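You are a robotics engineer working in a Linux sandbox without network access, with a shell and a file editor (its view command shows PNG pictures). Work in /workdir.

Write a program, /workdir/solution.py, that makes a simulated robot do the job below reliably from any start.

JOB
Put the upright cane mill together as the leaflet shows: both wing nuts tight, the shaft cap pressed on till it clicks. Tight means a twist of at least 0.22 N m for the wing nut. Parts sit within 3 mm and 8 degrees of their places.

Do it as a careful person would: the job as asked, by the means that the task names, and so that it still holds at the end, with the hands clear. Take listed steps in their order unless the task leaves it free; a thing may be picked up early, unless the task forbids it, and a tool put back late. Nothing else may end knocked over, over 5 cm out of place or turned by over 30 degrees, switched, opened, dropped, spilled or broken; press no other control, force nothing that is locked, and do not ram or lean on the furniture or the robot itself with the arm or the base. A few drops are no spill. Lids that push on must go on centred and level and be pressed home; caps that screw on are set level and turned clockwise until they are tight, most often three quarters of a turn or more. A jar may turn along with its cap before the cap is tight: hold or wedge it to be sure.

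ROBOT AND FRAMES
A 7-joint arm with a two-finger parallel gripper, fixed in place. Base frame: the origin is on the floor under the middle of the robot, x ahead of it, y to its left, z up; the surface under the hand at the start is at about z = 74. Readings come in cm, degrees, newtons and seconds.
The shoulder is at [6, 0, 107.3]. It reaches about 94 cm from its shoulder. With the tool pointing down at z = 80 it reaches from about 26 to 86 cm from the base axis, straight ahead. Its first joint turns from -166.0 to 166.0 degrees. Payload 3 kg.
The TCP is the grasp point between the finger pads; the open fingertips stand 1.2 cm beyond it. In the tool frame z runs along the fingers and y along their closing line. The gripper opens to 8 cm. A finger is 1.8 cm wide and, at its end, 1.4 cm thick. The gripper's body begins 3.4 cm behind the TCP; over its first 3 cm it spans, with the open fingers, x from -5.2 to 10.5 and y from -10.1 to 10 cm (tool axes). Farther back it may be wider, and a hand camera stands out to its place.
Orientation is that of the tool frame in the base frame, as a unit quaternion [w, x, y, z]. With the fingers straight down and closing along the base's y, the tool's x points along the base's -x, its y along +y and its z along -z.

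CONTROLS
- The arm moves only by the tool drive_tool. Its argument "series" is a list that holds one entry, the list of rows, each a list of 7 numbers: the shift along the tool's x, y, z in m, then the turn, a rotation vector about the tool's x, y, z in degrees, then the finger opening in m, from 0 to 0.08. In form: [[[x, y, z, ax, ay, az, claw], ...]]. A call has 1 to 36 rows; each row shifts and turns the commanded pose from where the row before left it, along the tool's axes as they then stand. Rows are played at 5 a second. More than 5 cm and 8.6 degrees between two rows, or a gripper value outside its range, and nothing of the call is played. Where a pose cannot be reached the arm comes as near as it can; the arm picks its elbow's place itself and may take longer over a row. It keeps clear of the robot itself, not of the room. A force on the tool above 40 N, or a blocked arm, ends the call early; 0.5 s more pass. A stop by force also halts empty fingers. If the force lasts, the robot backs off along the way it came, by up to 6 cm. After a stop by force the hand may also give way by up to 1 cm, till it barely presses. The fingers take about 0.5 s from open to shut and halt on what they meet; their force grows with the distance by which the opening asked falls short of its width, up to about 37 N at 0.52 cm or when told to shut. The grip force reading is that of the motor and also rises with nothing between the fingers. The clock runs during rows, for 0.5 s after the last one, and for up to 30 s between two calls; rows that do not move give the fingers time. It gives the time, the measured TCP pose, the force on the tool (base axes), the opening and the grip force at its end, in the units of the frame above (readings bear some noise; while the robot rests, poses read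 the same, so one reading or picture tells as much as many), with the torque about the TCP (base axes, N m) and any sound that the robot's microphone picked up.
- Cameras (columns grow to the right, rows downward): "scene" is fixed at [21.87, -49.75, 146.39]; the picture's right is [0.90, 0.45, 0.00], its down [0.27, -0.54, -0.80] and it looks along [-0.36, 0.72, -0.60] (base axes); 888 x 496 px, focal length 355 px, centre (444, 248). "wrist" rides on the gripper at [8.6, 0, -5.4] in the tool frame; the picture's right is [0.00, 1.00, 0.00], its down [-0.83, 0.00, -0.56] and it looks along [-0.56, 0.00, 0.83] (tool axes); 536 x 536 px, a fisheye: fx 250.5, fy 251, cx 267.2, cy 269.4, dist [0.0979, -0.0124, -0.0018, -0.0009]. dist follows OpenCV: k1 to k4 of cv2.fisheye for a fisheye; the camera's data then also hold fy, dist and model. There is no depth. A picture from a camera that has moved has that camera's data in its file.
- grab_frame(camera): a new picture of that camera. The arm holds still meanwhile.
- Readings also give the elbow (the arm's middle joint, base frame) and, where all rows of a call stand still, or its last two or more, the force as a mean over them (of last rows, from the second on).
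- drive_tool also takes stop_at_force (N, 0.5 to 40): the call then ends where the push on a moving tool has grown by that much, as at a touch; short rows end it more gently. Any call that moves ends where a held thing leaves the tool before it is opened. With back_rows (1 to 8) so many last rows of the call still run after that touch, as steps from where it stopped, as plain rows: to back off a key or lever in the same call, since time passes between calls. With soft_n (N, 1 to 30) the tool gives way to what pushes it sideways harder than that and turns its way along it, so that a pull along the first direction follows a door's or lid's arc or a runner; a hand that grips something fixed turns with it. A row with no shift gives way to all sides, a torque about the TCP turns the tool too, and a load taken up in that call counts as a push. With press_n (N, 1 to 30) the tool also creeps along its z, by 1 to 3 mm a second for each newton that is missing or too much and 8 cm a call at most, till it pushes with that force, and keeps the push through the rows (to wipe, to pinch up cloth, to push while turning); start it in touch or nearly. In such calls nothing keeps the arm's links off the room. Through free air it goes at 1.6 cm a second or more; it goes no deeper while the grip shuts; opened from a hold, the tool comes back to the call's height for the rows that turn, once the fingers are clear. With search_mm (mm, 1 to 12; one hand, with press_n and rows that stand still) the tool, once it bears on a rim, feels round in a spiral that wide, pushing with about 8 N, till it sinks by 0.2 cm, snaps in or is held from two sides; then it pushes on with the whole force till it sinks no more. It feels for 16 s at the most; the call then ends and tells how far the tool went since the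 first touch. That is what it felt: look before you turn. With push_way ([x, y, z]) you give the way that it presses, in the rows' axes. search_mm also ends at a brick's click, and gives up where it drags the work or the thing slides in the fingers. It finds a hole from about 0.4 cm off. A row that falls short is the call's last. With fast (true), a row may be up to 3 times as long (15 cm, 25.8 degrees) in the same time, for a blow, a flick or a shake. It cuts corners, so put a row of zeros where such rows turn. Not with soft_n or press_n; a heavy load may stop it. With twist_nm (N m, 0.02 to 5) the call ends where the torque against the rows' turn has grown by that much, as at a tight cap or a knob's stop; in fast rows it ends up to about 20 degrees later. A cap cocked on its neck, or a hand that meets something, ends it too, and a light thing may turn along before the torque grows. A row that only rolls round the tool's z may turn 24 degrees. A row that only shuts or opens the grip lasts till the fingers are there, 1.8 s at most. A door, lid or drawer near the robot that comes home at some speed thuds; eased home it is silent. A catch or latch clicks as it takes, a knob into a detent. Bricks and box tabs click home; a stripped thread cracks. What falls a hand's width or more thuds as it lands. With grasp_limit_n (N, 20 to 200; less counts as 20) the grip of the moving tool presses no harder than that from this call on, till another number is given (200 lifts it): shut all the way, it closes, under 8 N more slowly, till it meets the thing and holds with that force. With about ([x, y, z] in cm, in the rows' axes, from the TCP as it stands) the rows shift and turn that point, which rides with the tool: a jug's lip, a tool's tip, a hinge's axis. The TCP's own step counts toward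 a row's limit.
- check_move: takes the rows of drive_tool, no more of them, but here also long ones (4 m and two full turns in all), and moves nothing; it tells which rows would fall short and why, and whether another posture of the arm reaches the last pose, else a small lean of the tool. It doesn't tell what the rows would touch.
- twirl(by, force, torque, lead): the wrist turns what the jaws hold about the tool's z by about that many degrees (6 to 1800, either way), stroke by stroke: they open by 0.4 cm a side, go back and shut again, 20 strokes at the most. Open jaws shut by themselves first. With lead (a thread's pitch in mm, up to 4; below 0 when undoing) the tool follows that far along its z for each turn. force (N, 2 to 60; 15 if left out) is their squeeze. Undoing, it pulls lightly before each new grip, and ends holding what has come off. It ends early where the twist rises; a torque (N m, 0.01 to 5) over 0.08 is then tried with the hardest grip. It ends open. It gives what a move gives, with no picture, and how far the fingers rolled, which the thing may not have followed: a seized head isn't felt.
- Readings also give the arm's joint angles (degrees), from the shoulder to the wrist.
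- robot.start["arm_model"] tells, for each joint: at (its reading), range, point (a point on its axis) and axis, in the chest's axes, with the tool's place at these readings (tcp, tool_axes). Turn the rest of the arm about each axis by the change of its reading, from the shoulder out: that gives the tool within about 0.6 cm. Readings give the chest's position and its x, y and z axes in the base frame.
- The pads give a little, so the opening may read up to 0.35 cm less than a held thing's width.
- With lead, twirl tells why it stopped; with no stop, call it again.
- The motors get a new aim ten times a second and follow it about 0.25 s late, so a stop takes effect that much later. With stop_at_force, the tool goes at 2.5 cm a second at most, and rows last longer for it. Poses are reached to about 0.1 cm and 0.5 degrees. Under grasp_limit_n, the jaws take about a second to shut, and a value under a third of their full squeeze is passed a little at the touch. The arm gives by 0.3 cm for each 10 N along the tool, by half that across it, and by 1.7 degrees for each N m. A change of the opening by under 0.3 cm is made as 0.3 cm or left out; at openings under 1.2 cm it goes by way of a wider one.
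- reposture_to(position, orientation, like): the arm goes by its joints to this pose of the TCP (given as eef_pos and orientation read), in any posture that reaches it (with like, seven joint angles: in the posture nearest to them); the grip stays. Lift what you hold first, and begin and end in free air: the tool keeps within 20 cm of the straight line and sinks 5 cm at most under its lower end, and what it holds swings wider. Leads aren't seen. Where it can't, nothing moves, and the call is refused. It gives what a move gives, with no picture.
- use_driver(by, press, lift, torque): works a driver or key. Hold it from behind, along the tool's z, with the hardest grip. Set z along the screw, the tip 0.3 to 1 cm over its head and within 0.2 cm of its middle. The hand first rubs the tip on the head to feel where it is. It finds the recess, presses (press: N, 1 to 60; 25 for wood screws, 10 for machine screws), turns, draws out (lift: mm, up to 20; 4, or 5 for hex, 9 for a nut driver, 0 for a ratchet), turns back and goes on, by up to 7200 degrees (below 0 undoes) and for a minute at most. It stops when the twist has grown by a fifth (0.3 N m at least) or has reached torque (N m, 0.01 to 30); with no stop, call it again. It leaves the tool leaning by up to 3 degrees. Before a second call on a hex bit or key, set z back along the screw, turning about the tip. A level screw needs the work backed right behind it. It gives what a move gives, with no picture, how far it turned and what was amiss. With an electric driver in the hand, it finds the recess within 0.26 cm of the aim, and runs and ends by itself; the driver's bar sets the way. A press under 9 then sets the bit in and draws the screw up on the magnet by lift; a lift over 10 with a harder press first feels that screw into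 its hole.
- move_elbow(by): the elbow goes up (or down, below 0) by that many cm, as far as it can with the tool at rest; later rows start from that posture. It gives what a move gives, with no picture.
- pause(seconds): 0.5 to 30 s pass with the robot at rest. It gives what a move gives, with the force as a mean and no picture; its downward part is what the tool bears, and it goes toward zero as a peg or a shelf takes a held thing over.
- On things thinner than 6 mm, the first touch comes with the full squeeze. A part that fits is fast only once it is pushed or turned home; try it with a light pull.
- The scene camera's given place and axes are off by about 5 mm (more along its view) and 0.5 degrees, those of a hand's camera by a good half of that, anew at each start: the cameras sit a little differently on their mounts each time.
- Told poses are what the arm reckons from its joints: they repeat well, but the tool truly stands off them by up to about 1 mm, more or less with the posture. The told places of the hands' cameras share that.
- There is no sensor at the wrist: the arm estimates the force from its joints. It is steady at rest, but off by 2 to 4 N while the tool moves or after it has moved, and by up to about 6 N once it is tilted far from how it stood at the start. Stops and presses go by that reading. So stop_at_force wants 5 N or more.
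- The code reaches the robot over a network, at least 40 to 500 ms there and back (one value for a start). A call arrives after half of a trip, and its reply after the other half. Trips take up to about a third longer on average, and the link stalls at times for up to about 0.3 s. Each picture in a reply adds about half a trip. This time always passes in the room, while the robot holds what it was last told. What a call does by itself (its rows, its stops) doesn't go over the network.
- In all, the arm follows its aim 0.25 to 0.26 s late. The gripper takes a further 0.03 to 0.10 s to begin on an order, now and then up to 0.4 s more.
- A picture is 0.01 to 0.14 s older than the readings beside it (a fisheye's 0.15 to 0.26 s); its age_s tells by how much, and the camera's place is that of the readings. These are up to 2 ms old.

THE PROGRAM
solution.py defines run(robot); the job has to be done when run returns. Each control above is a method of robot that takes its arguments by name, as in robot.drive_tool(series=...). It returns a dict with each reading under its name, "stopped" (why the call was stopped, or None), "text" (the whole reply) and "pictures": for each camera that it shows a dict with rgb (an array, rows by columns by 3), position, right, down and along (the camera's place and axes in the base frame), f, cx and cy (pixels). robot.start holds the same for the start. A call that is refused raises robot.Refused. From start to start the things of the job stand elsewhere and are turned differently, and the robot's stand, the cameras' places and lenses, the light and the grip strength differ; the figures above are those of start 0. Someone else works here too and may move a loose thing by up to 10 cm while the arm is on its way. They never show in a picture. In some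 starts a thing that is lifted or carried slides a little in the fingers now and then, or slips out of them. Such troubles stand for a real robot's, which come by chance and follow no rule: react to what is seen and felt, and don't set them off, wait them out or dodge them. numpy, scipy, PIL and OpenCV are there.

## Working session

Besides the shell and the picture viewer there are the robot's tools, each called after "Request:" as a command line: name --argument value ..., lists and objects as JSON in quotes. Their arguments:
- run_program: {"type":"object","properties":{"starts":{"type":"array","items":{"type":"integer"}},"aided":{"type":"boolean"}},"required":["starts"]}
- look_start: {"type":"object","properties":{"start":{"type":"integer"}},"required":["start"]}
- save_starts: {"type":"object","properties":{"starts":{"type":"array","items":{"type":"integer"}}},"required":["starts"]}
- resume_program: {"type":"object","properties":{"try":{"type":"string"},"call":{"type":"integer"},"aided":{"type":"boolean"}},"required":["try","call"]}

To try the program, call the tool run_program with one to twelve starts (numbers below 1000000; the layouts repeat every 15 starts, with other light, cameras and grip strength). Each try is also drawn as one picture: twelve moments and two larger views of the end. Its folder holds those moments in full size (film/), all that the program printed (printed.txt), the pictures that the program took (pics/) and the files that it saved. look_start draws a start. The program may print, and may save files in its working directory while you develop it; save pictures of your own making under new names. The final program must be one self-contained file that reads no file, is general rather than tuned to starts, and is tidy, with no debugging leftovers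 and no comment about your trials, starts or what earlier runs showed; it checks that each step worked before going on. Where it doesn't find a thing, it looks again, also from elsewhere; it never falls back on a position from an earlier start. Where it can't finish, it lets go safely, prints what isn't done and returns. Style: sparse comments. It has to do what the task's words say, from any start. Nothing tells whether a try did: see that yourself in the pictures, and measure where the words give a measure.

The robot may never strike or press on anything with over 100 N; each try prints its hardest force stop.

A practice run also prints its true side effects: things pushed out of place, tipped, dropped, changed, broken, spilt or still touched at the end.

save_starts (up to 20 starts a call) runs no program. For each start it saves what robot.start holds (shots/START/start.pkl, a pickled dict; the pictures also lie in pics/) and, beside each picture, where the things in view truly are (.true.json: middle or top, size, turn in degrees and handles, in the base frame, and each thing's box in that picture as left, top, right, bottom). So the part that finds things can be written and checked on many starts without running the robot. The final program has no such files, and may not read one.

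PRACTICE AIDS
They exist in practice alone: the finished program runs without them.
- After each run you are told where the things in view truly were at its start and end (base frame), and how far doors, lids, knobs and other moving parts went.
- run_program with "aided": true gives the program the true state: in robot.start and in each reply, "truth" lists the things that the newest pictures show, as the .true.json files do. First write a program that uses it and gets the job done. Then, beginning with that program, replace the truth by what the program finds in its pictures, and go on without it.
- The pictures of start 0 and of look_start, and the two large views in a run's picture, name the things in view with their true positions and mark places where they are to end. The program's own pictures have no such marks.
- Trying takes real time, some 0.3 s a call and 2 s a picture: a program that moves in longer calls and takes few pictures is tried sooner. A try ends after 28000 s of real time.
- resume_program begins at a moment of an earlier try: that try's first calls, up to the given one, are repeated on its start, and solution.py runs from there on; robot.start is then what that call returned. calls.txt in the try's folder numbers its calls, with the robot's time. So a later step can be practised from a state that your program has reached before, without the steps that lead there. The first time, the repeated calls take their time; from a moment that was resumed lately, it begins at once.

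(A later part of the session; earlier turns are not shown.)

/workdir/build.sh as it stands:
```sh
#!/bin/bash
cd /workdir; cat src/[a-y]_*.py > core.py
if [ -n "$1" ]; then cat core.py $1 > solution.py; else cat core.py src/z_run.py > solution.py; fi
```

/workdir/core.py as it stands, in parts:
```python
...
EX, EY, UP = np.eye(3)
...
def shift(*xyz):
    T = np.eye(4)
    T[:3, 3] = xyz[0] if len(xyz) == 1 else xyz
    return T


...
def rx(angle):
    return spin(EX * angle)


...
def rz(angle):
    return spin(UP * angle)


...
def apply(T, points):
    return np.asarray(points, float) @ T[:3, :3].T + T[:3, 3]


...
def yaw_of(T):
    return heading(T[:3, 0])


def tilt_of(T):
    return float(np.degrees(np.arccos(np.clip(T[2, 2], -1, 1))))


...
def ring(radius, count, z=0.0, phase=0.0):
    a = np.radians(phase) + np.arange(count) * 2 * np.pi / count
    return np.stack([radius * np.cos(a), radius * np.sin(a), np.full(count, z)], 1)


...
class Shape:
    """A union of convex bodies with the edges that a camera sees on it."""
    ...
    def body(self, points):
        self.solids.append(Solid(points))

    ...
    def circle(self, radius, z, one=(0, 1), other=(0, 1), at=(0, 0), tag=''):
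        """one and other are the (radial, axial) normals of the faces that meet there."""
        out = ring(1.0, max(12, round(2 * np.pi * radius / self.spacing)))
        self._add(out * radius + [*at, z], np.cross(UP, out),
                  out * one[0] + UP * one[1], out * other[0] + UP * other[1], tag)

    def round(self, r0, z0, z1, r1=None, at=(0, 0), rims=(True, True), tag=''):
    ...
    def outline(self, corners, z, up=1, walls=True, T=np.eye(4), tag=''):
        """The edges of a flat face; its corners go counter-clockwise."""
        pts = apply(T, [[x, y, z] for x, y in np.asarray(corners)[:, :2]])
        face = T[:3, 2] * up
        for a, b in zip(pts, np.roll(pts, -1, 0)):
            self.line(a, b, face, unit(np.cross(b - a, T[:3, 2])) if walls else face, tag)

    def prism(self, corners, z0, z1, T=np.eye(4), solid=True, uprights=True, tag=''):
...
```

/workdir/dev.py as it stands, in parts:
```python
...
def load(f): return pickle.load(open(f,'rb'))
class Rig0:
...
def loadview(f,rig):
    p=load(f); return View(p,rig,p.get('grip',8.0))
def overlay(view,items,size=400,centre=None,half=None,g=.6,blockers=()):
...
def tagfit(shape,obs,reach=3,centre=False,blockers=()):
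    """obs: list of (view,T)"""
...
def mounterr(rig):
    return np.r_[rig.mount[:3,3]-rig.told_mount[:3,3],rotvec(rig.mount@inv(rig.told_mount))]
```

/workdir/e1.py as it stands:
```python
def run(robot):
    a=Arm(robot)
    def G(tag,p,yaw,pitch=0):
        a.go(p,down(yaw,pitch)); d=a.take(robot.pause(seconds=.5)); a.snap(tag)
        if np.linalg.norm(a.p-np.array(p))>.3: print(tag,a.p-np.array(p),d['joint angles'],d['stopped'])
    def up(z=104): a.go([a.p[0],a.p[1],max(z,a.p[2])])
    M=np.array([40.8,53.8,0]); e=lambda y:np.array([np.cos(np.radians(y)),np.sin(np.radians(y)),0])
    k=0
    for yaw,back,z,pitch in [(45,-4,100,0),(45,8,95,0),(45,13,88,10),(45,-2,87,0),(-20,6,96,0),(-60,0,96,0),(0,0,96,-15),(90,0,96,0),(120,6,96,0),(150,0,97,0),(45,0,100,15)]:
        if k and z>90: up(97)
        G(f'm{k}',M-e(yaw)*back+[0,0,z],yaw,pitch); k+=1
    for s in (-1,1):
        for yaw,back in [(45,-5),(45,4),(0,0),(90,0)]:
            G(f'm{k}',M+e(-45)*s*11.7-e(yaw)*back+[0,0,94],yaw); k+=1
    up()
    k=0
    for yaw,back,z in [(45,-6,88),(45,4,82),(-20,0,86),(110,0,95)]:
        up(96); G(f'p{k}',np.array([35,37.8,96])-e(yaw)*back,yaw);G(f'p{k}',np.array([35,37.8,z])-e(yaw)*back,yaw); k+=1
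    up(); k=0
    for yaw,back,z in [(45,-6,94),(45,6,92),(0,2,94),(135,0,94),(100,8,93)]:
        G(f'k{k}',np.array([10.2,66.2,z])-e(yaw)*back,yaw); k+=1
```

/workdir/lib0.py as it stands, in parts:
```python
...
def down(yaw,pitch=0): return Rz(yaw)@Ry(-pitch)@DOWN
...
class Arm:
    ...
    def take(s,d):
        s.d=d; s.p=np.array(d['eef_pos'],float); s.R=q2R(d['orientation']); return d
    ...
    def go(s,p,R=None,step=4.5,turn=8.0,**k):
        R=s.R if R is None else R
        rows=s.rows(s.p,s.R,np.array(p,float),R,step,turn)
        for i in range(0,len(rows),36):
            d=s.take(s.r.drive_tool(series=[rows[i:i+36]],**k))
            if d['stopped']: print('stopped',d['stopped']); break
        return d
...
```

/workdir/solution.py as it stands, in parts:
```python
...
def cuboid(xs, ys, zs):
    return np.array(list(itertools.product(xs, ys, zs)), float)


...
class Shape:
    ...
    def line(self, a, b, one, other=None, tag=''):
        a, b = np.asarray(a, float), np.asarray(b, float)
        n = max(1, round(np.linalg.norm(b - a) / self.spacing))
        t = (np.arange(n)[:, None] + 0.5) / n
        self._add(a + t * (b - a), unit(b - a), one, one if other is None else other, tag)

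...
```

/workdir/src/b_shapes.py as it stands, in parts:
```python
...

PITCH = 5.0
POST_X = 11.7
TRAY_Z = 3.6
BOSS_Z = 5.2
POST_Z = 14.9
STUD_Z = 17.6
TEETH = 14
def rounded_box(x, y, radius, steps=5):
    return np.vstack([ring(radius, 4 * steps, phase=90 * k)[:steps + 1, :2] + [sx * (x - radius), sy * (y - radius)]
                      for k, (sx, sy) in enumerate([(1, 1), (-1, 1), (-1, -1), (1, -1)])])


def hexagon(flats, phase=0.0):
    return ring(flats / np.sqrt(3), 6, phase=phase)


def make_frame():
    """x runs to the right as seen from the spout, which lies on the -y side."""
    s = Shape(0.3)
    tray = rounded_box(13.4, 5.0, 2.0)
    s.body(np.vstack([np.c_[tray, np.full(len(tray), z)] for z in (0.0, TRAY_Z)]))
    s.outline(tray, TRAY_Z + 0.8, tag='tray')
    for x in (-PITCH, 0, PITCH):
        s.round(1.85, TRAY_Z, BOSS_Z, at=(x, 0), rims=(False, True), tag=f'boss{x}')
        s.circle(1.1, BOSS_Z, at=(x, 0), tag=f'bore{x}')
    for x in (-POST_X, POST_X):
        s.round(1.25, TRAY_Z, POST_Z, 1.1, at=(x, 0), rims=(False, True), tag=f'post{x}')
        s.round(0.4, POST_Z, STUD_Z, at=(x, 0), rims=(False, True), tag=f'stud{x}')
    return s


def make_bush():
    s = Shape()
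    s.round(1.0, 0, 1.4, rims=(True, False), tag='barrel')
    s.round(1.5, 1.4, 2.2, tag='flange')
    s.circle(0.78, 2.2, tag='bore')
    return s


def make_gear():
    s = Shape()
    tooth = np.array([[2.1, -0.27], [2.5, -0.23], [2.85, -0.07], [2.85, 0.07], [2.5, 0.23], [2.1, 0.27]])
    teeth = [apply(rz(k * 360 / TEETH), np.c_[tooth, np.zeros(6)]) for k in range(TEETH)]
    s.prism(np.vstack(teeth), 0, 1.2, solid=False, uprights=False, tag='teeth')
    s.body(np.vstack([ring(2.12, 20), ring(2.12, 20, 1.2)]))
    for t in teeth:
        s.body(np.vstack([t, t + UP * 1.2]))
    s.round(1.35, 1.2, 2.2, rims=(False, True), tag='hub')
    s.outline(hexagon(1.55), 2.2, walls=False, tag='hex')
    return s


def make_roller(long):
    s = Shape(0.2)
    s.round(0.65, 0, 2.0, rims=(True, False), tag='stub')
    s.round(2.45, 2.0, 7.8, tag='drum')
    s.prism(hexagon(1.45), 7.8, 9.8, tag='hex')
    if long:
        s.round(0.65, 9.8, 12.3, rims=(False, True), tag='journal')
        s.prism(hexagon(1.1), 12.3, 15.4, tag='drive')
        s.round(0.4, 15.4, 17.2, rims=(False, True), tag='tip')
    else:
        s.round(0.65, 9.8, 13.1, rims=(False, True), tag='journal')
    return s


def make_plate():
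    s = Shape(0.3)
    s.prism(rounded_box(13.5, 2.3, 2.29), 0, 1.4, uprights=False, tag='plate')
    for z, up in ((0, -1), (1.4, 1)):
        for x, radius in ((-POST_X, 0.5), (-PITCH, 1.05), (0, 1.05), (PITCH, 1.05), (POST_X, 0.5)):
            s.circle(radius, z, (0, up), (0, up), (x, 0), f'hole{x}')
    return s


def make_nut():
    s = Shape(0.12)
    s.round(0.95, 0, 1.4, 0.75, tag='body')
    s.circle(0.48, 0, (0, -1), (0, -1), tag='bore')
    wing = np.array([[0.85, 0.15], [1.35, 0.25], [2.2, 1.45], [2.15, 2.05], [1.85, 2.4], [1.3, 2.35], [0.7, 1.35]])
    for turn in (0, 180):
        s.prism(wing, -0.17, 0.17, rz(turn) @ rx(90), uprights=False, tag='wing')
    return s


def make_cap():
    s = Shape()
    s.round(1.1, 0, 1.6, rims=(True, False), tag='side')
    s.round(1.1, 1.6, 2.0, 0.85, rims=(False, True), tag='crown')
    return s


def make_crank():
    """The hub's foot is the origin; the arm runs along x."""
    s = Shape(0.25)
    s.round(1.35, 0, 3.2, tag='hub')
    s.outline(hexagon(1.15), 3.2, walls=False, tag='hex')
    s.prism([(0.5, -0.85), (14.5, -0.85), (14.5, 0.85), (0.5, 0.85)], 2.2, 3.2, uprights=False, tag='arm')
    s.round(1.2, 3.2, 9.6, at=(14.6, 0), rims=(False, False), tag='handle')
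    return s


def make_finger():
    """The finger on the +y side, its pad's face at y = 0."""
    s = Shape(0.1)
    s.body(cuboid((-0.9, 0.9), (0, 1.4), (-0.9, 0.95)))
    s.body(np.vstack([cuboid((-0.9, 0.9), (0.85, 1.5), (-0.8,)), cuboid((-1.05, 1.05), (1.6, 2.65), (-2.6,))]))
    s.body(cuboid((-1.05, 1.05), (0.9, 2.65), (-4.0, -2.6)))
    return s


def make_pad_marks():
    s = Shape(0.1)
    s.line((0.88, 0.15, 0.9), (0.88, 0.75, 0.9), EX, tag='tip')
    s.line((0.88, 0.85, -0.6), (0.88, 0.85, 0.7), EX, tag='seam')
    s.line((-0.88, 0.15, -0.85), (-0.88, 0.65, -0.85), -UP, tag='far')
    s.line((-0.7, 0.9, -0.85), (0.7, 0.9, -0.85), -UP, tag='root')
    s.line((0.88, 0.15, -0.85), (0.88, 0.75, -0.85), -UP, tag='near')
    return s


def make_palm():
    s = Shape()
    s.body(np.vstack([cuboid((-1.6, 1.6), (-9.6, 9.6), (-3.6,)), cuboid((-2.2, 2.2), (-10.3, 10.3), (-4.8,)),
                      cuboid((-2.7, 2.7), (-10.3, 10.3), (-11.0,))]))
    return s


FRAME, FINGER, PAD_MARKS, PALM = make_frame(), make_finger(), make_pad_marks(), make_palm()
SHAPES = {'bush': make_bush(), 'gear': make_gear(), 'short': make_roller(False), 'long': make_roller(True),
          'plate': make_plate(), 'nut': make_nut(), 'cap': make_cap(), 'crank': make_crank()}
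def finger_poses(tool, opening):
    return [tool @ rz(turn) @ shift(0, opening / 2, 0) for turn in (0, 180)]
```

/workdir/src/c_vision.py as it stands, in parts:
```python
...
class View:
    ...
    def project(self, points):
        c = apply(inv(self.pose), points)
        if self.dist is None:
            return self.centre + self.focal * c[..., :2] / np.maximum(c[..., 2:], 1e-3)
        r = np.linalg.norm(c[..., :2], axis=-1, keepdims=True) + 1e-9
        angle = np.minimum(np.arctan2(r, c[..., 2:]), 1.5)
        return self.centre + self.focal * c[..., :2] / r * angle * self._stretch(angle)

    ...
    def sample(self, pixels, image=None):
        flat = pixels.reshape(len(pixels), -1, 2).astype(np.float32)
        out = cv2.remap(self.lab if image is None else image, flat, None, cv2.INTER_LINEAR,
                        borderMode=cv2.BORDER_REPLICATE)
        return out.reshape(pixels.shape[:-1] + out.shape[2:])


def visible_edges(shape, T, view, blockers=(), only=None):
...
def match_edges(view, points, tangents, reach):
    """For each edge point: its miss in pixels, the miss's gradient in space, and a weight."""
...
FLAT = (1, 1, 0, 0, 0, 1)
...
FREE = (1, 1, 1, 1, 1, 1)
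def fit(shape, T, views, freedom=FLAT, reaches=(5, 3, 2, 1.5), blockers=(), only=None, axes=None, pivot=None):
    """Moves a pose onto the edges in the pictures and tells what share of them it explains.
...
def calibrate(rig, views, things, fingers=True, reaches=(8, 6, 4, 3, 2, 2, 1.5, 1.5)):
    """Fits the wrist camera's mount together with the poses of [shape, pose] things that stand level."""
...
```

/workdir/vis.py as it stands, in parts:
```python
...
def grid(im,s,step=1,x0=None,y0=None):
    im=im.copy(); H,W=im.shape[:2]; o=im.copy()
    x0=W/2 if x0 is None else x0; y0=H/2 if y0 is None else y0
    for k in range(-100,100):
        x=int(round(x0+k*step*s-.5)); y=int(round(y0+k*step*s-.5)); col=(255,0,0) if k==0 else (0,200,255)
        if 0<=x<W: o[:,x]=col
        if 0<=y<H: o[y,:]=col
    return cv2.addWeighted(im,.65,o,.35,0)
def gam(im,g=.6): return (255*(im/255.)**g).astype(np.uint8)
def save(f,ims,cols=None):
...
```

View /workdir/v/a.png

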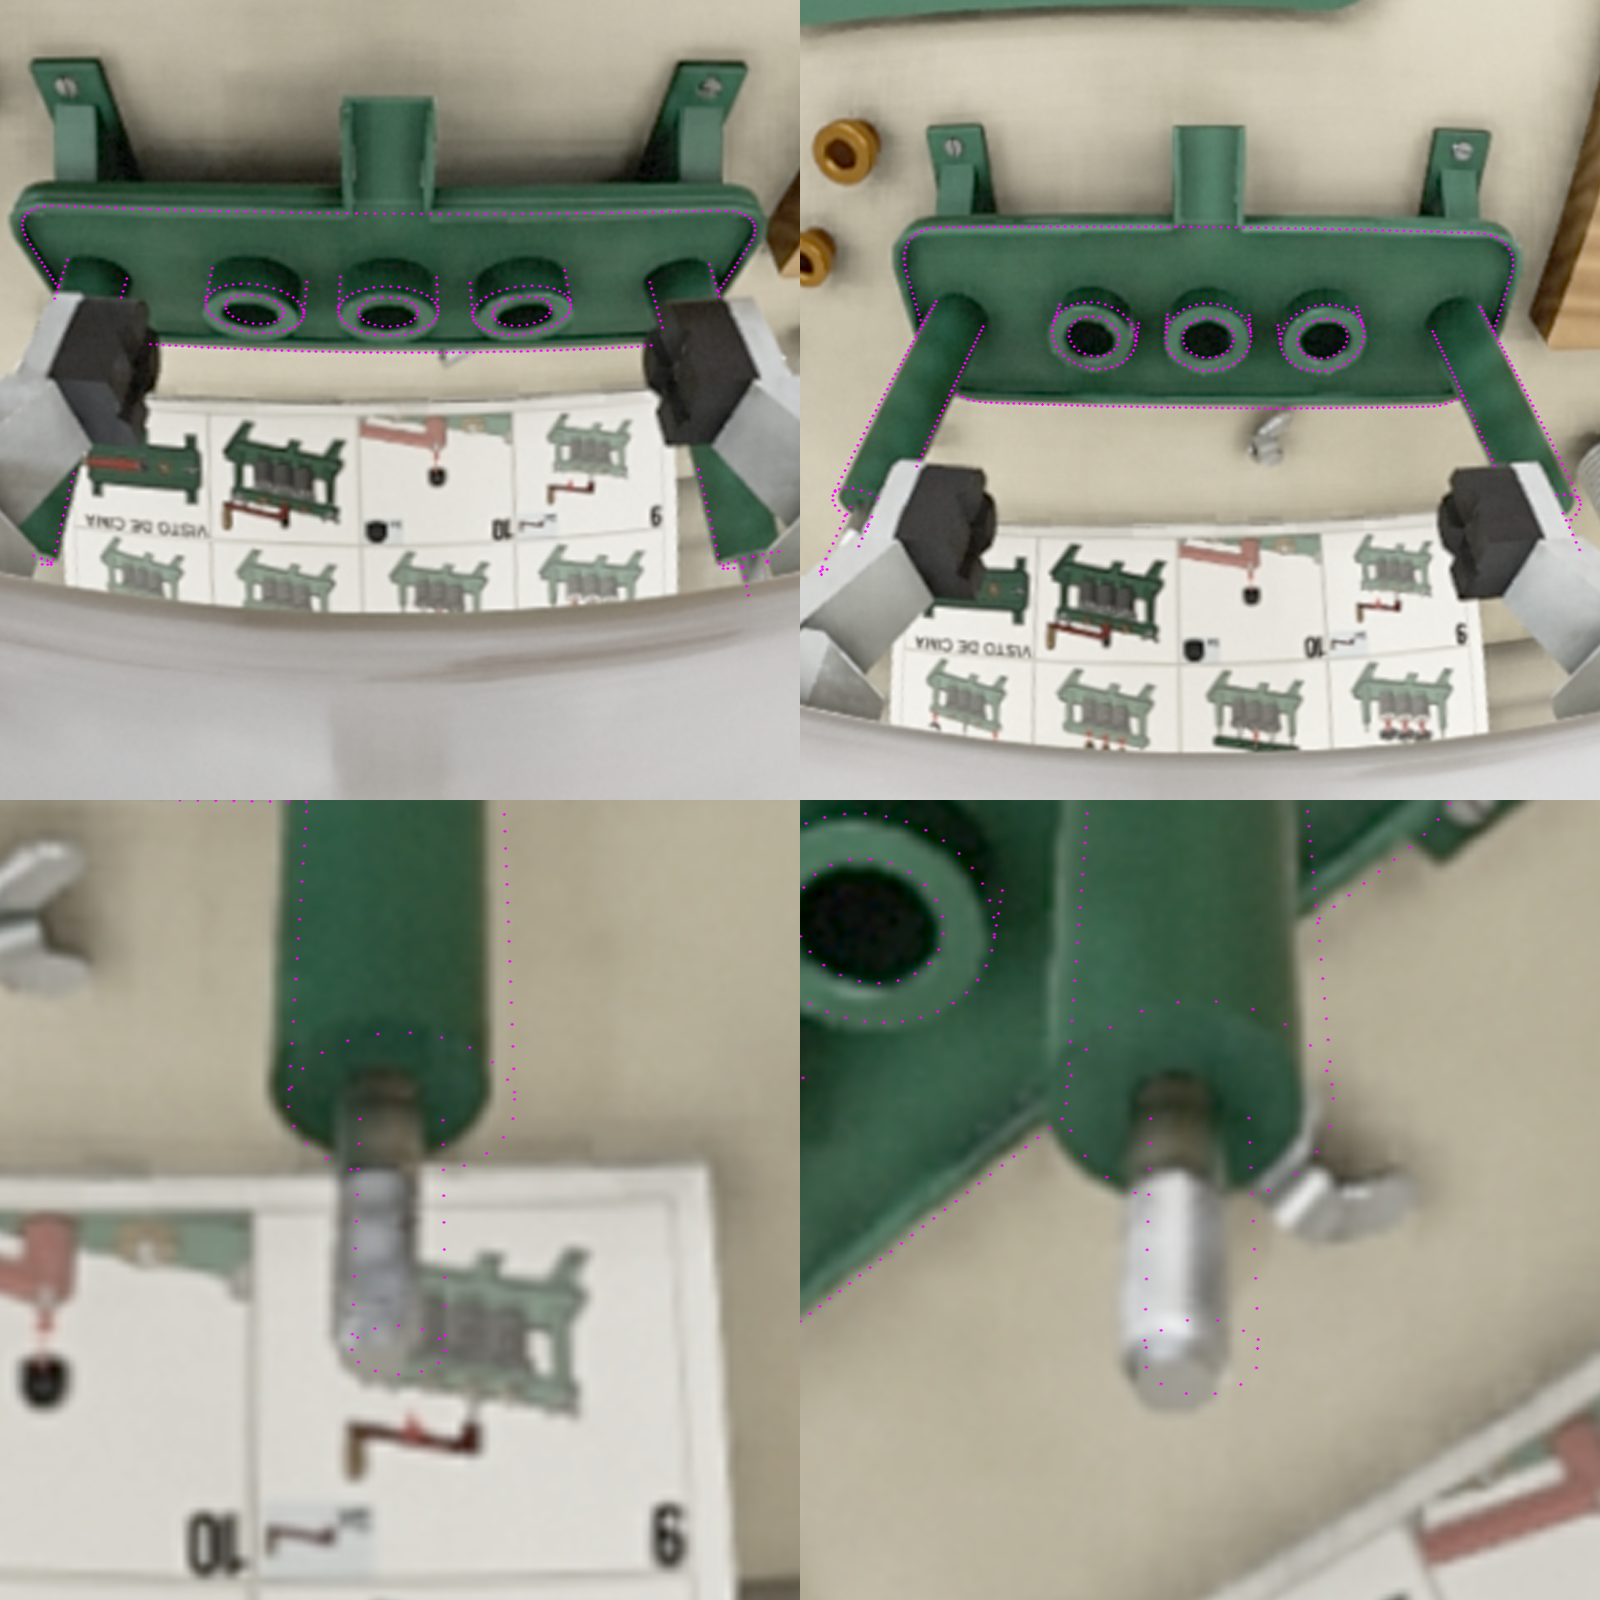

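```bash
cd /workdir; python3 - <<'E'
s=open('src/b_shapes.py').read()
for a,b in [("PITCH = 5.0","PITCH = 5.1"),("POST_X = 11.7","POST_X = 11.5"),("BOSS_Z = 5.2","BOSS_Z = 5.5"),("POST_Z = 14.9","POST_Z = 14.8"),("STUD_Z = 17.6","STUD_Z = 17.7"),("s.round(1.85,","s.round(1.78,"),("s.circle(1.1, BOSS","s.circle(1.07, BOSS"),("s.round(1.25, TRAY_Z, POST_Z, 1.1,","s.round(1.3, TRAY_Z, POST_Z, 1.1,"),("TRAY_Z = 3.6","TRAY_Z = 3.5"),
 ("s.round(0.4, POST_Z, STUD_Z, at=(x, 0), rims=(False, True), tag=f'stud{x}')","s.round(0.39, POST_Z, STUD_Z - 0.15, at=(x, 0), rims=(False, False), tag=f'stud{x}')\n        s.round(0.39, STUD_Z - 0.15, STUD_Z, 0.3, at=(x, 0), rims=(False, True), tag=f'studtip{x}')")]:
    assert a in s,a; s=s.replace(a,b)
open('src/b_shapes.py','w').write(s)
E
./build.sh e1.py
cat > t1.py <<'E'
from dev import *
import time
rig=Rig0(); rig.mount=load('mount0.pkl')
A={f.split('/')[-1][:-4]:loadview(f,rig) for f in glob.glob('runs/004_start0/*.pkl')}
B={f.split('/')[-1][:-4]:loadview(f,rig) for f in glob.glob('runs/006_start0/*.pkl')}
ms=[B[f'm{i}'] for i in range(19)]
th=[[FRAME,shift(41,53.6,74)@rz(-45.1)]]
print(calibrate(rig,ms,th,fingers=False),mounterr(rig)); T=th[0][1]; print(T[:3,3],yaw_of(T))
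pickle.dump(rig.mount,open('mount0.pkl','wb'))
tagfit(FRAME,[(v,T) for v in ms],3,True)
print('per view',np.array([ (fit(FRAME,T,[v],(1,1,1,0,0,1))[0]-T)[:3,3] for v in ms]).T)
ims=[]
def do(name,T,vs,free=FLAT,show=2,centre=False):
    S=SHAPES[name]; T,sh=fit(S,T,vs,free,(8,5,3,2)); print('==',name,T[:3,3],yaw_of(T),tilt_of(T),sh); tagfit(S,[(v,T) for v in vs],4,centre)
    ims.extend(overlay(v,[(S,T)],400) for v in vs[:show]); return T
do('plate',shift(35,37.8,74)@rz(-46),[B[f'p{i}'] for i in range(4)],centre=True,show=1)
do('crank',shift(10.2,66.2,76.6)@rz(-45)@shift(-7.25,0,0),[B[f'k{i}'] for i in (0,1,2,3,4)]+[A['k0'],A['k1'],A['r1']],centre=True,show=3)
do('short',shift(8,56.7,74)@rz(-68),[A['r1'],A['r2'],A['r0'],A['k0']]+[B[f'k{i}'] for i in range(5)])
do('long',shift(6.5,85,74)@rz(-46),[A['k1'],A['k2'],A['k0']])
do('nut',shift(58.9,18,74.7)@rz(-138)@rx(117)@shift(0,0,-1.2),[A[f'n{i}'] for i in range(6)],FREE)
do('cap',shift(66.9,7.7,74),[A[f'c{i}'] for i in (1,2,0)])
save('v/a.png',ims,4)
E
python3 t1.py
```

```text
0.6116843171757853 [ 0.039 -0.186 -0.059  0.039 -0.204 -0.127]
[40.969 53.656 74.087] -45.04651536735107
bore-5.1         n= 418 dr=+0.004 dz=-0.026 dx=+0.007 dy=-0.017 share 0.87 w 0.96
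bore0            n= 418 dr=+0.009 dz=-0.026 dx=+0.003 dy=-0.024 share 0.86 w 0.96
bore5.1          n= 418 dr=+0.008 dz=-0.032 dx=-0.005 dy=-0.024 share 0.85 w 0.96
boss-5.1 top     n= 703 dr=+0.019 dz=+0.019 dx=+0.016 dy=-0.002 share 0.75 w 0.83
boss-5.1 wall    n= 226 dr=-0.018 dz=+0.000 dx=+0.032 dy=+0.008 share 0.53 w 0.76
boss0 top        n= 703 dr=+0.020 dz=+0.013 dx=+0.008 dy=-0.000 share 0.80 w 0.88
boss0 wall       n= 252 dr=-0.029 dz=+0.000 dx=+0.006 dy=+0.019 share 0.51 w 0.79
boss5.1 top      n= 703 dr=+0.019 dz=+0.007 dx=-0.009 dy=+0.004 share 0.74 w 0.84
boss5.1 wall     n= 242 dr=-0.024 dz=+0.000 dx=-0.030 dy=+0.007 share 0.49 w 0.78
post-11.5 top    n= 278 dr=-0.017 dz=-0.050 dx=+0.002 dy=+0.018 share 0.59 w 0.72
post-11.5 wall   n=1101 dr=+0.005 dz=+0.000 dx=+0.007 dy=+0.002 share 0.55 w 0.81
post11.5 top     n= 270 dr=-0.012 dz=-0.064 dx=-0.018 dy=+0.018 share 0.60 w 0.74
post11.5 wall    n=1042 dr=+0.001 dz=+0.000 dx=-0.018 dy=+0.004 share 0.57 w 0.81
stud-11.5 wall   n= 218 dr=+0.002 dz=+0.000 dx=-0.001 dy=+0.029 share 0.58 w 0.78
stud11.5 wall    n= 222 dr=+0.003 dz=+0.000 dx=-0.017 dy=+0.027 share 0.58 w 0.79
studtip-11.5 top n= 132 dr=+0.024 dz=+0.025 dx=-0.004 dy=+0.013 share 0.46 w 0.76
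studtip-11.5 wall n=  18 dr=+0.006 dz=+0.000 dx=-0.017 dy=+0.035 share 0.58 w 0.73
studtip11.5 top  n= 144 dr=+0.001 dz=+0.042 dx=+0.001 dy=+0.016 share 0.44 w 0.68
studtip11.5 wall n=  18 dr=-0.018 dz=+0.000 dx=-0.048 dy=+0.040 share 0.60 w 0.67
tray             n=3868 dr=+0.025 dz=+0.008 dx=-0.011 dy=-0.007 share 0.60 w 0.84
per view [[-0.008  0.026 -0.007  0.006 -0.077  0.008 -0.001 -0.016  0.03   0.018  0.015 -0.017  0.028 -0.059  0.014  0.005 -0.021  0.034  0.027]
 [ 0.016  0.003 -0.025 -0.     0.002 -0.002 -0.008  0.022 -0.059 -0.001  0.041  0.025 -0.003  0.021  0.025 -0.015  0.003 -0.016 -0.117]
 [-0.01  -0.03   0.002  0.012  0.094 -0.003  0.03  -0.02   0.06   0.007 -0.087  0.03  -0.045  0.115 -0.062  0.026  0.011 -0.018  0.166]]
== plate [34.996 37.792 74.   ] -45.93950298527128 0.0 0.5857656850015652
hole-11.5        n=  48 dr=-0.035 dz=-0.016 dx=+0.034 dy=-0.061 share 0.80 w 0.95
hole-5.1         n=  88 dr=+0.038 dz=-0.011 dx=+0.023 dy=-0.071 share 0.76 w 0.91
hole0            n=  88 dr=+0.037 dz=-0.041 dx=+0.008 dy=-0.057 share 0.77 w 0.92
hole11.5         n=  48 dr=-0.026 dz=+0.023 dx=-0.040 dy=-0.066 share 0.81 w 0.96
hole5.1          n=  88 dr=+0.046 dz=-0.042 dx=-0.011 dy=-0.064 share 0.72 w 0.92
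plate foot       n= 160 dr=+0.091 dz=+0.036 dx=-0.127 dy=+0.108 share 0.78 w 0.87
plate top        n= 750 dr=+0.017 dz=+0.050 dx=-0.010 dy=-0.016 share 0.65 w 0.79
== crank [ 5.055 71.378 76.6  ] -45.318297517179325 0.0 0.4283642792527007
arm foot         n= 382 dr=+0.086 dz=+0.270 dx=+0.181 dy=+0.095 share 0.55 w 0.77
arm top          n= 885 dr=+0.013 dz=+0.161 dx=+0.029 dy=-0.058 share 0.63 w 0.81
handle wall      n= 337 dr=+0.012 dz=+0.000 dx=+0.165 dy=-0.001 share 0.41 w 0.64
hex              n= 144 dr=-0.029 dz=+0.241 dx=-0.013 dy=-0.080 share 0.69 w 0.91
hub foot         n=  84 dr=-0.081 dz=+0.078 dx=-0.005 dy=-0.083 share 0.78 w 0.85
hub top          n= 272 dr=-0.056 dz=+0.139 dx=-0.032 dy=-0.063 share 0.54 w 0.69
hub wall         n= 132 dr=-0.079 dz=+0.000 dx=-0.021 dy=-0.048 share 0.73 w 0.85
== short [ 8.003 56.679 74.   ] -96.29752052491179 8.537736462515939e-07 0.4629232862085592
drum foot        n= 234 dr=-0.015 dz=+0.103 share 0.58 w 0.63
drum top         n= 600 dr=-0.071 dz=+0.062 share 0.52 w 0.88
drum wall        n= 454 dr=-0.015 dz=+0.000 share 0.59 w 0.82
hex foot         n=  76 dr=-0.009 dz=-0.012 share 0.60 w 0.82
hex side         n= 270 dr=+0.048 dz=+0.000 share 0.55 w 0.76
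hex top          n= 139 dr=+0.062 dz=+0.005 share 0.58 w 0.80
journal top      n= 147 dr=-0.122 dz=+0.044 share 0.43 w 0.82
journal wall     n= 243 dr=+0.039 dz=+0.000 share 0.54 w 0.82
stub foot        n=   9 dr=-0.216 dz=-0.126 share 0.35 w 0.54
stub wall        n=  10 dr=+0.035 dz=+0.000 share 0.49 w 0.83
== long [ 6.511 85.031 74.   ] -72.99851550332656 8.537736462515939e-07 0.5066748943429717
drive foot       n=  27 dr=+0.162 dz=+0.158 share 0.39 w 0.67
drive side       n= 180 dr=+0.002 dz=+0.000 share 0.56 w 0.73
drive top        n=  41 dr=+0.021 dz=+0.125 share 0.50 w 0.79
drum foot        n= 102 dr=+0.018 dz=+0.025 share 0.46 w 0.53
drum top         n= 205 dr=+0.020 dz=+0.054 share 0.63 w 0.81
drum wall        n= 174 dr=-0.005 dz=+0.000 share 0.60 w 0.66
hex foot         n=  36 dr=+0.098 dz=+0.171 share 0.57 w 0.65
hex side         n= 120 dr=+0.060 dz=+0.000 share 0.53 w 0.72
hex top          n=  49 dr=+0.090 dz=-0.018 share 0.42 w 0.70
journal top      n=  38 dr=+0.030 dz=+0.108 share 0.42 w 0.73
journal wall     n=  72 dr=+0.058 dz=+0.000 share 0.71 w 0.88
stub foot        n=   9 dr=+0.036 dz=+0.058 share 0.40 w 0.82
tip top          n=  31 dr=-0.161 dz=+0.024 share 0.48 w 0.86
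tip wall         n=  54 dr=+0.009 dz=+0.000 share 0.60 w 0.86
== nut [59.579 17.219 75.232] -137.64590777923374 116.75809977232862 0.40875797450589646
body foot        n= 245 dr=+0.007 dz=-0.004 share 0.36 w 0.65
body top         n= 110 dr=-0.028 dz=-0.097 share 0.32 w 0.74
body wall        n=  72 dr=+0.012 dz=+0.000 share 0.46 w 0.66
bore             n= 100 dr=+0.009 dz=+0.004 share 0.51 w 0.92
wing foot        n= 315 dr=-0.042 dz=+0.032 share 0.43 w 0.84
wing top         n= 339 dr=+0.003 dz=-0.003 share 0.42 w 0.75
== cap [66.732  7.607 74.   ] 0.00846064926164111 8.537736462515939e-07 0.3796015113386043
crown top        n= 108 dr=+0.066 dz=-0.100 share 0.33 w 0.48
crown wall       n=  12 dr=+0.031 dz=+0.000 share 0.69 w 0.97
side foot        n=  41 dr=+0.068 dz=+0.155 share 0.76 w 0.97
side wall        n=  44 dr=+0.036 dz=+0.000 share 0.70 w 0.94
```

View /workdir/v/a.png

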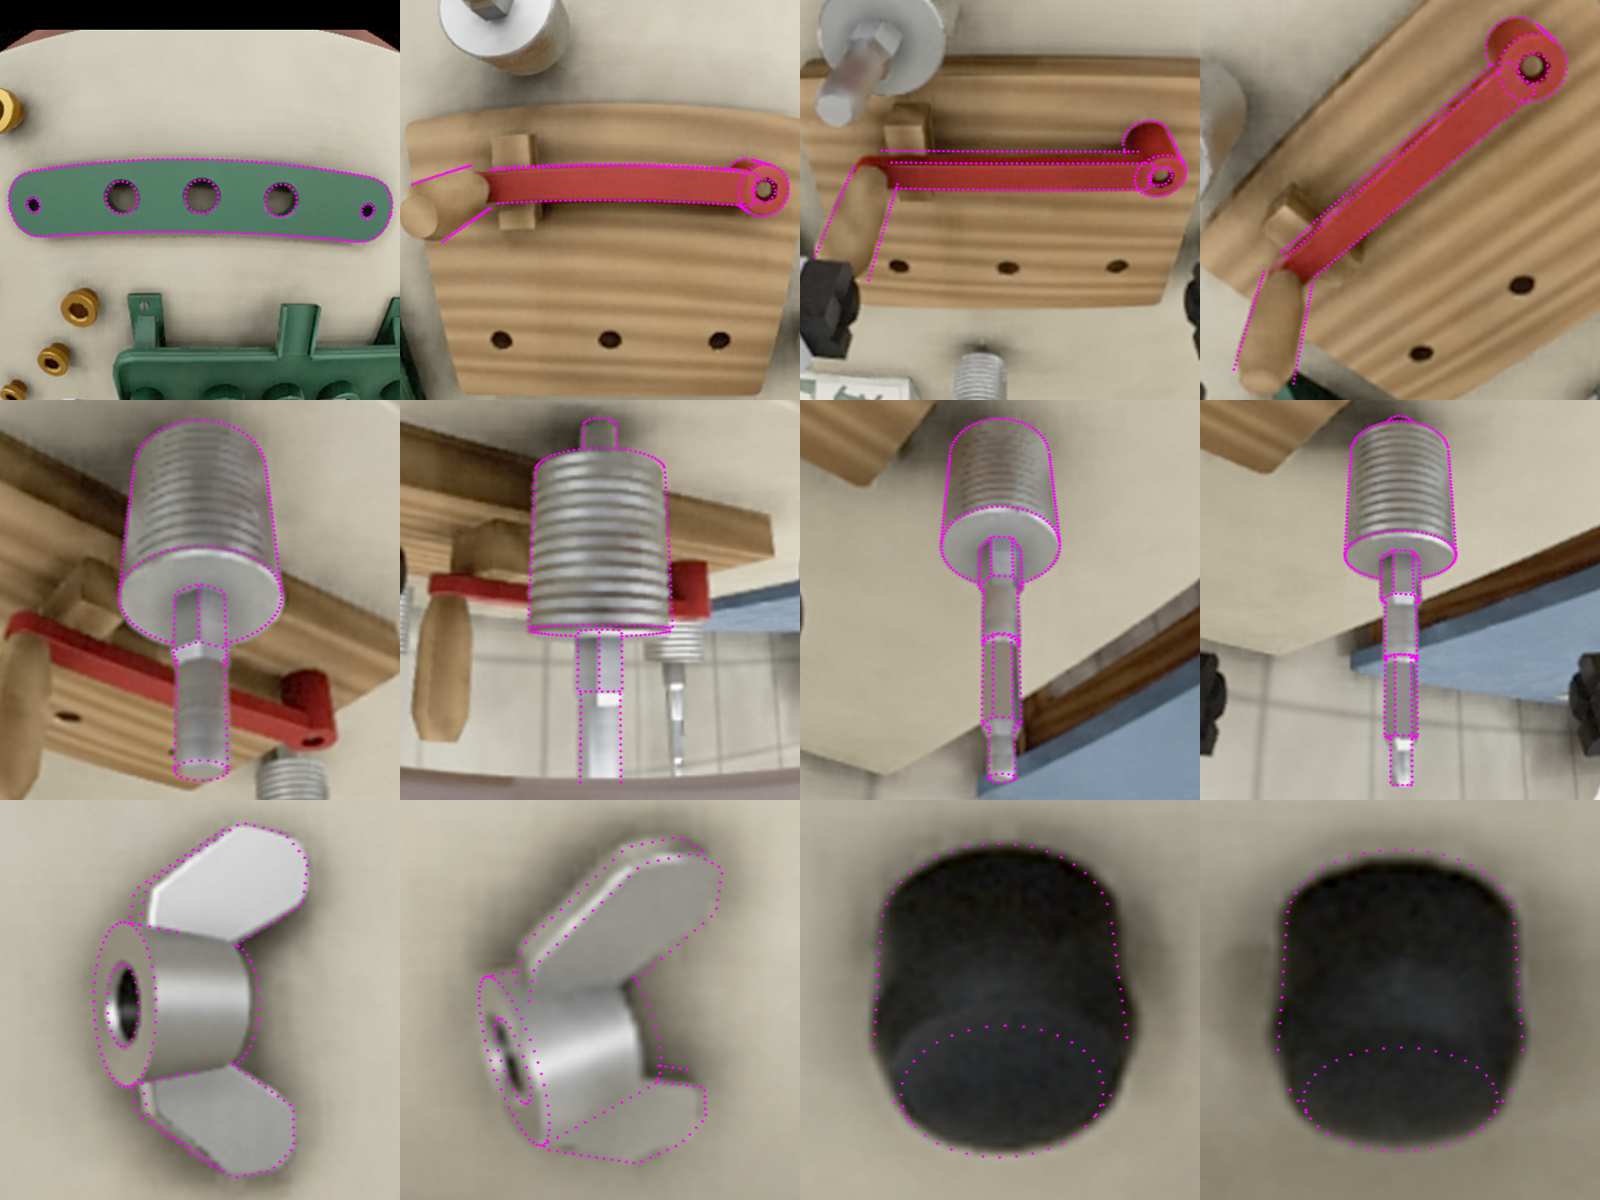

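```bash
cd /workdir; python3 - <<'E'
s=open('src/b_shapes.py').read()
for a,b in [("BOSS_Z = 5.5","BOSS_Z = 5.6"),("STUD_Z = 17.7","STUD_Z = 17.8"),("TRAY_Z = 3.5","TRAY_Z = 3.6"),("s.round(1.78,","s.round(1.79,"),("s.circle(1.07, BOSS_Z,","s.circle(1.075, BOSS_Z - 0.03,"),
("""    s.round(0.65, 0, 2.0, rims=(True, False), tag='stub')
    s.round(2.45, 2.0, 7.8, tag='drum')
    s.prism(hexagon(1.45), 7.8, 9.8, tag='hex')
    if long:
        s.round(0.65, 9.8, 12.3, rims=(False, True), tag='journal')
        s.prism(hexagon(1.1), 12.3, 15.4, tag='drive')
        s.round(0.4, 15.4, 17.2, rims=(False, True), tag='tip')
    else:
        s.round(0.65, 9.8, 13.1, rims=(False, True), tag='journal')
""","""    s.round(0.69, 0.1, 2.0, rims=(False, False), tag='stub')
    s.round(2.43, 2.05, 7.83, tag='drum')
    s.prism(hexagon(1.55), 7.85, 9.8, tag='hex')
    if long:
        s.round(0.69, 9.8, 12.4, rims=(False, True), tag='journal')
        s.prism(hexagon(1.1), 12.5, 15.5, tag='drive')
        s.round(0.4, 15.5, 17.05, rims=(False, False), tag='tip')
        s.round(0.4, 17.05, 17.2, 0.27, rims=(False, True), tag='tipend')
    else:
        s.round(0.69, 9.8, 12.9, rims=(False, False), tag='journal')
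        s.round(0.69, 12.9, 13.1, 0.53, rims=(False, True), tag='tipend')
"""),
("s.round(1.35, 0, 3.2, tag='hub')","s.round(1.28, 0, 3.35, tag='hub')"),("hexagon(1.15), 3.2,","hexagon(1.12), 3.38,"),
("[(0.5, -0.85), (14.5, -0.85), (14.5, 0.85), (0.5, 0.85)], 2.2, 3.2,","[(0.5, -0.87), (15.4, -0.87), (15.4, 0.87), (0.5, 0.87)], 2.45, 3.35,"),
("s.round(1.2, 3.2, 9.6, at=(14.6, 0), rims=(False, False), tag='handle')","s.round(1.2, 4.6, 8.6, at=(14.75, 0), rims=(False, False), tag='handle')\n    s.body(np.vstack([ring(0.8, 12, 3.35), ring(1.15, 12, 4.6), ring(1.15, 12, 8.6), ring(0.9, 12, 9.6)]) + [14.75, 0, 0])"),
("rounded_box(13.5, 2.3, 2.29)","rounded_box(13.5, 2.32, 2.1)"),("((-POST_X, 0.5), (-PITCH, 1.05), (0, 1.05), (PITCH, 1.05), (POST_X, 0.5))","((-POST_X, 0.47), (-PITCH, 1.09), (0, 1.09), (PITCH, 1.09), (POST_X, 0.47))"),
("s.round(0.95, 0, 1.4, 0.75,","s.round(0.95, 0, 1.3, 0.73,"),("[[0.85, 0.15], [1.35, 0.25], [2.2, 1.45], [2.15, 2.05], [1.85, 2.4], [1.3, 2.35], [0.7, 1.35]]","[[0.85, 0.3], [1.33, 0.38], [2.18, 1.5], [2.15, 2.05], [1.85, 2.38], [1.3, 2.3], [0.68, 1.25]]"),
("""    s.round(1.1, 0, 1.6, rims=(True, False), tag='side')
    s.round(1.1, 1.6, 2.0, 0.85, rims=(False, True), tag='crown')""","""    s.round(1.1, 0.03, 1.2, rims=(True, False), tag='side')
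    s.round(1.1, 1.2, 1.45, 1.16, rims=(False, False), tag='bead')
    s.round(1.16, 1.45, 1.92, 0.92, rims=(False, True), tag='crown')"""),
("s.round(1.0, 0, 1.4, rims=(True, False)","s.round(1.0, 0.06, 1.4, rims=(True, False)"),("s.round(1.5, 1.4, 2.2, tag='flange')","s.round(1.48, 1.4, 2.18, tag='flange')"),
]:
    assert a in s,a; s=s.replace(a,b)
open('src/b_shapes.py','w').write(s)
E
./build.sh e1.py
cat > t1.py <<'E'
from dev import *
rig=Rig0(); rig.mount=load('mount0.pkl')
A={f.split('/')[-1][:-4]:loadview(f,rig) for f in glob.glob('runs/004_start0/*.pkl')}
B={f.split('/')[-1][:-4]:loadview(f,rig) for f in glob.glob('runs/006_start0/*.pkl')}
W={f.split('/')[-1][:-4]:loadview(f,rig) for f in glob.glob('runs/005_start0/w*.pkl')}
def hexscan(T,vs,af,z):
    out=[]
    for ph in range(0,60,5):
        S=Shape(.1); S.outline(hexagon(af,ph),z,walls=False); sc=[]
        for v in vs:
            P,Tn,_=visible_edges(S,T(v),v); m,g,w=match_edges(v,P,Tn,3); sc.append(np.mean(w*np.exp(-m**2)))
        out.append(np.mean(sc))
    return np.array(out)
G=shift(53.7,26,74)@rz(-114)
for af in (1.6,1.7,1.8): print('gear',af,hexscan(lambda v:fit(SHAPES['gear'],G,[v],only=('teeth','hub'))[0],[A['g0'],A['g1'],A['g2']],af,2.2))
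K=shift(5.055,71.378,76.6)@rz(-45.3)
for af in (1.1,1.2): print('crank',af,hexscan(lambda v:fit(SHAPES['crank'],K,[v],only=('arm','hub'))[0],[A['k0'],A['k1'],B['k0'],B['k3']],af,3.35))
# pads: rectify front face (x=.88) and back face (z=-.85)
from vis import grid
def face(v,T,o,u,w,s=130):
    a=(np.arange(int(3*s))+.5)/s-1.5
    P=np.array(o)+a[None,:,None]*np.array(u)+a[:,None,None]*np.array(w)
    return grid(gam(v.sample(v.project(apply(T,P)),v.rgb),.5),s,.25)
ims=[]
for v in (B['m0'],W['w12']):
    for k,T in enumerate(finger_poses(v.tool,v.opening)):
        T=T@np.diag([1-2*k,1,1,1])
        ims+=[face(v,T,(.88,.5,0),EY,-UP),face(v,T,(0,.5,-.85),EY,-EX)]
save('v/a.png',ims,4)
E
python3 t1.py
```

```text
gear 1.6 [0.252 0.265 0.271 0.3   0.386 0.444 0.481 0.451 0.388 0.314 0.274 0.255]
gear 1.7 [0.24  0.243 0.272 0.332 0.417 0.545 0.599 0.548 0.427 0.339 0.28  0.25 ]
gear 1.8 [0.229 0.242 0.247 0.262 0.246 0.206 0.184 0.204 0.244 0.262 0.245 0.241]
crank 1.1 [0.74  0.743 0.764 0.79  0.82  0.844 0.86  0.852 0.826 0.802 0.77  0.752]
crank 1.2 [0.652 0.659 0.677 0.704 0.742 0.772 0.785 0.782 0.752 0.716 0.687 0.665]
```

View /workdir/v/a.png

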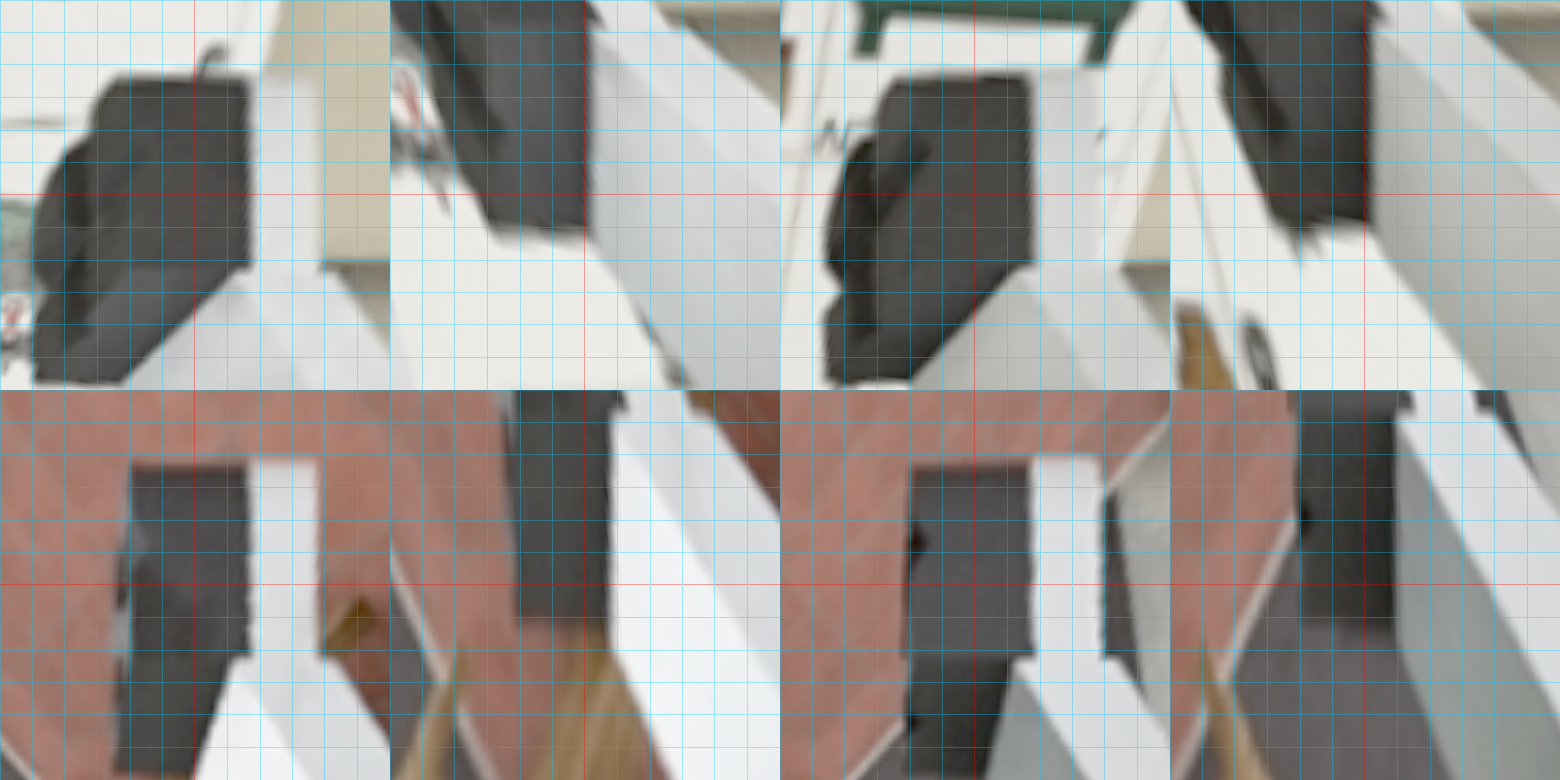

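```bash
cd /workdir; python3 - <<'E'
s=open('src/b_shapes.py').read()
i=s.index("def make_finger"); j=s.index("def make_palm")
s=s[:i]+'''def make_finger():
    """The finger on the +y side, its pad's face at y = 0."""
    s = Shape()
    s.body(cuboid((-0.92, 0.92), (0, 1.5), (-0.62, 0.98)))
    s.body(np.vstack([cuboid((-0.92, 0.92), (0.75, 1.6), (-0.55,)), cuboid((-1.08, 1.08), (1.6, 2.7), (-2.5,))]))
    s.body(cuboid((-1.08, 1.08), (0.9, 2.7), (-4.0, -2.5)))
    return s


def make_pad_marks():
    s = Shape(0.06)
    for side in (-1, 1):
        x, face = 0.87 * side, EX * side
        s.line((x, 0.15, 0.9), (x, 0.75, 0.9), face, tag='tip')
        s.line((x, 0.93, -0.4), (x, 0.93, 0.75), face, tag='seam')
        s.line((x, 1.45, -0.4), (x, 1.45, 0.75), face, tag='back')
        s.line((-0.83 * side, 0.15, -0.58), (-0.83 * side, 0.65, -0.58), face, tag='far')
    s.line((-0.65, 0.8, -0.58), (0.65, 0.8, -0.58), -UP, tag='root')
    return s


'''+s[j:]
s=s.replace("""def hexagon(flats, phase=0.0):
    return ring(flats / np.sqrt(3), 6, phase=phase)""","""def hexagon(flats):
    return ring(flats / np.sqrt(3), 6, phase=30)""").replace("s.outline(hexagon(1.55), 2.2,","s.outline(hexagon(1.7), 2.2,")
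open('src/b_shapes.py','w').write(s)
E
cat > e1.py <<'E'
def run(robot):
    a=Arm(robot)
    def D(rows,**k):
        t=time.time(); d=a.take(robot.drive_tool(series=[rows],**k)); print(d['t'],d['eef_pos'],np.round(Rot.from_matrix(a.R@down(10).T).as_rotvec(degrees=True),2),d['contact_force'],d['torque'],d['grip_width'],d['finger_force'],d['stopped'],'rt %.1f'%(time.time()-t)); return d
    a.go([62,12,100],down(10)); a.go([74,13,79],down(10))
    Z=[0,0,0,0,0,0,.08]
    for i in range(3): D([Z])
    print('x steps')
    for i in range(5): D([[.001,0,0,0,0,0,.08]])
    print('tiny back')
    for i in range(5): D([[-.0003,0,0,0,0,0,.08]])
    print('y')
    for i in range(4): D([[0,.0003,0,0,0,0,.08]])
    print('touch')
    d=D([[0,0,.005,0,0,0,.08]]*10,stop_at_force=6); print(d['text'][:200])
    for i in range(2): D([Z])
    D([[0,0,.002,0,0,0,.08]]); D([Z]); D([Z,Z]);D([[0,0,.002,0,0,0,.08]]); D([Z]);D([[0,0,-.002,0,0,0,.08]]);D([[0,0,-.002,0,0,0,.08]]);D([[0,0,-.002,0,0,0,.08]])
    D([[0,0,-.01,0,0,0,.08]]); D([[0,0,0,0,0,0,.0]]);
    d=D([[0,0,.001,0,0,0,.0]]*20,stop_at_force=6); D([[0,0,0,0,0,0,.0]])
    d=D([[0,0,0,0,0,0,.0]]*10,press_n=10); print(d['text'][:300]); D([[0,0,0,0,0,0,.0]])
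    D([[0,0,-.03,0,0,0,.08]]);D([Z])
E
cat lib0.py e1.py > solution.py
```

```text
(no output)
```

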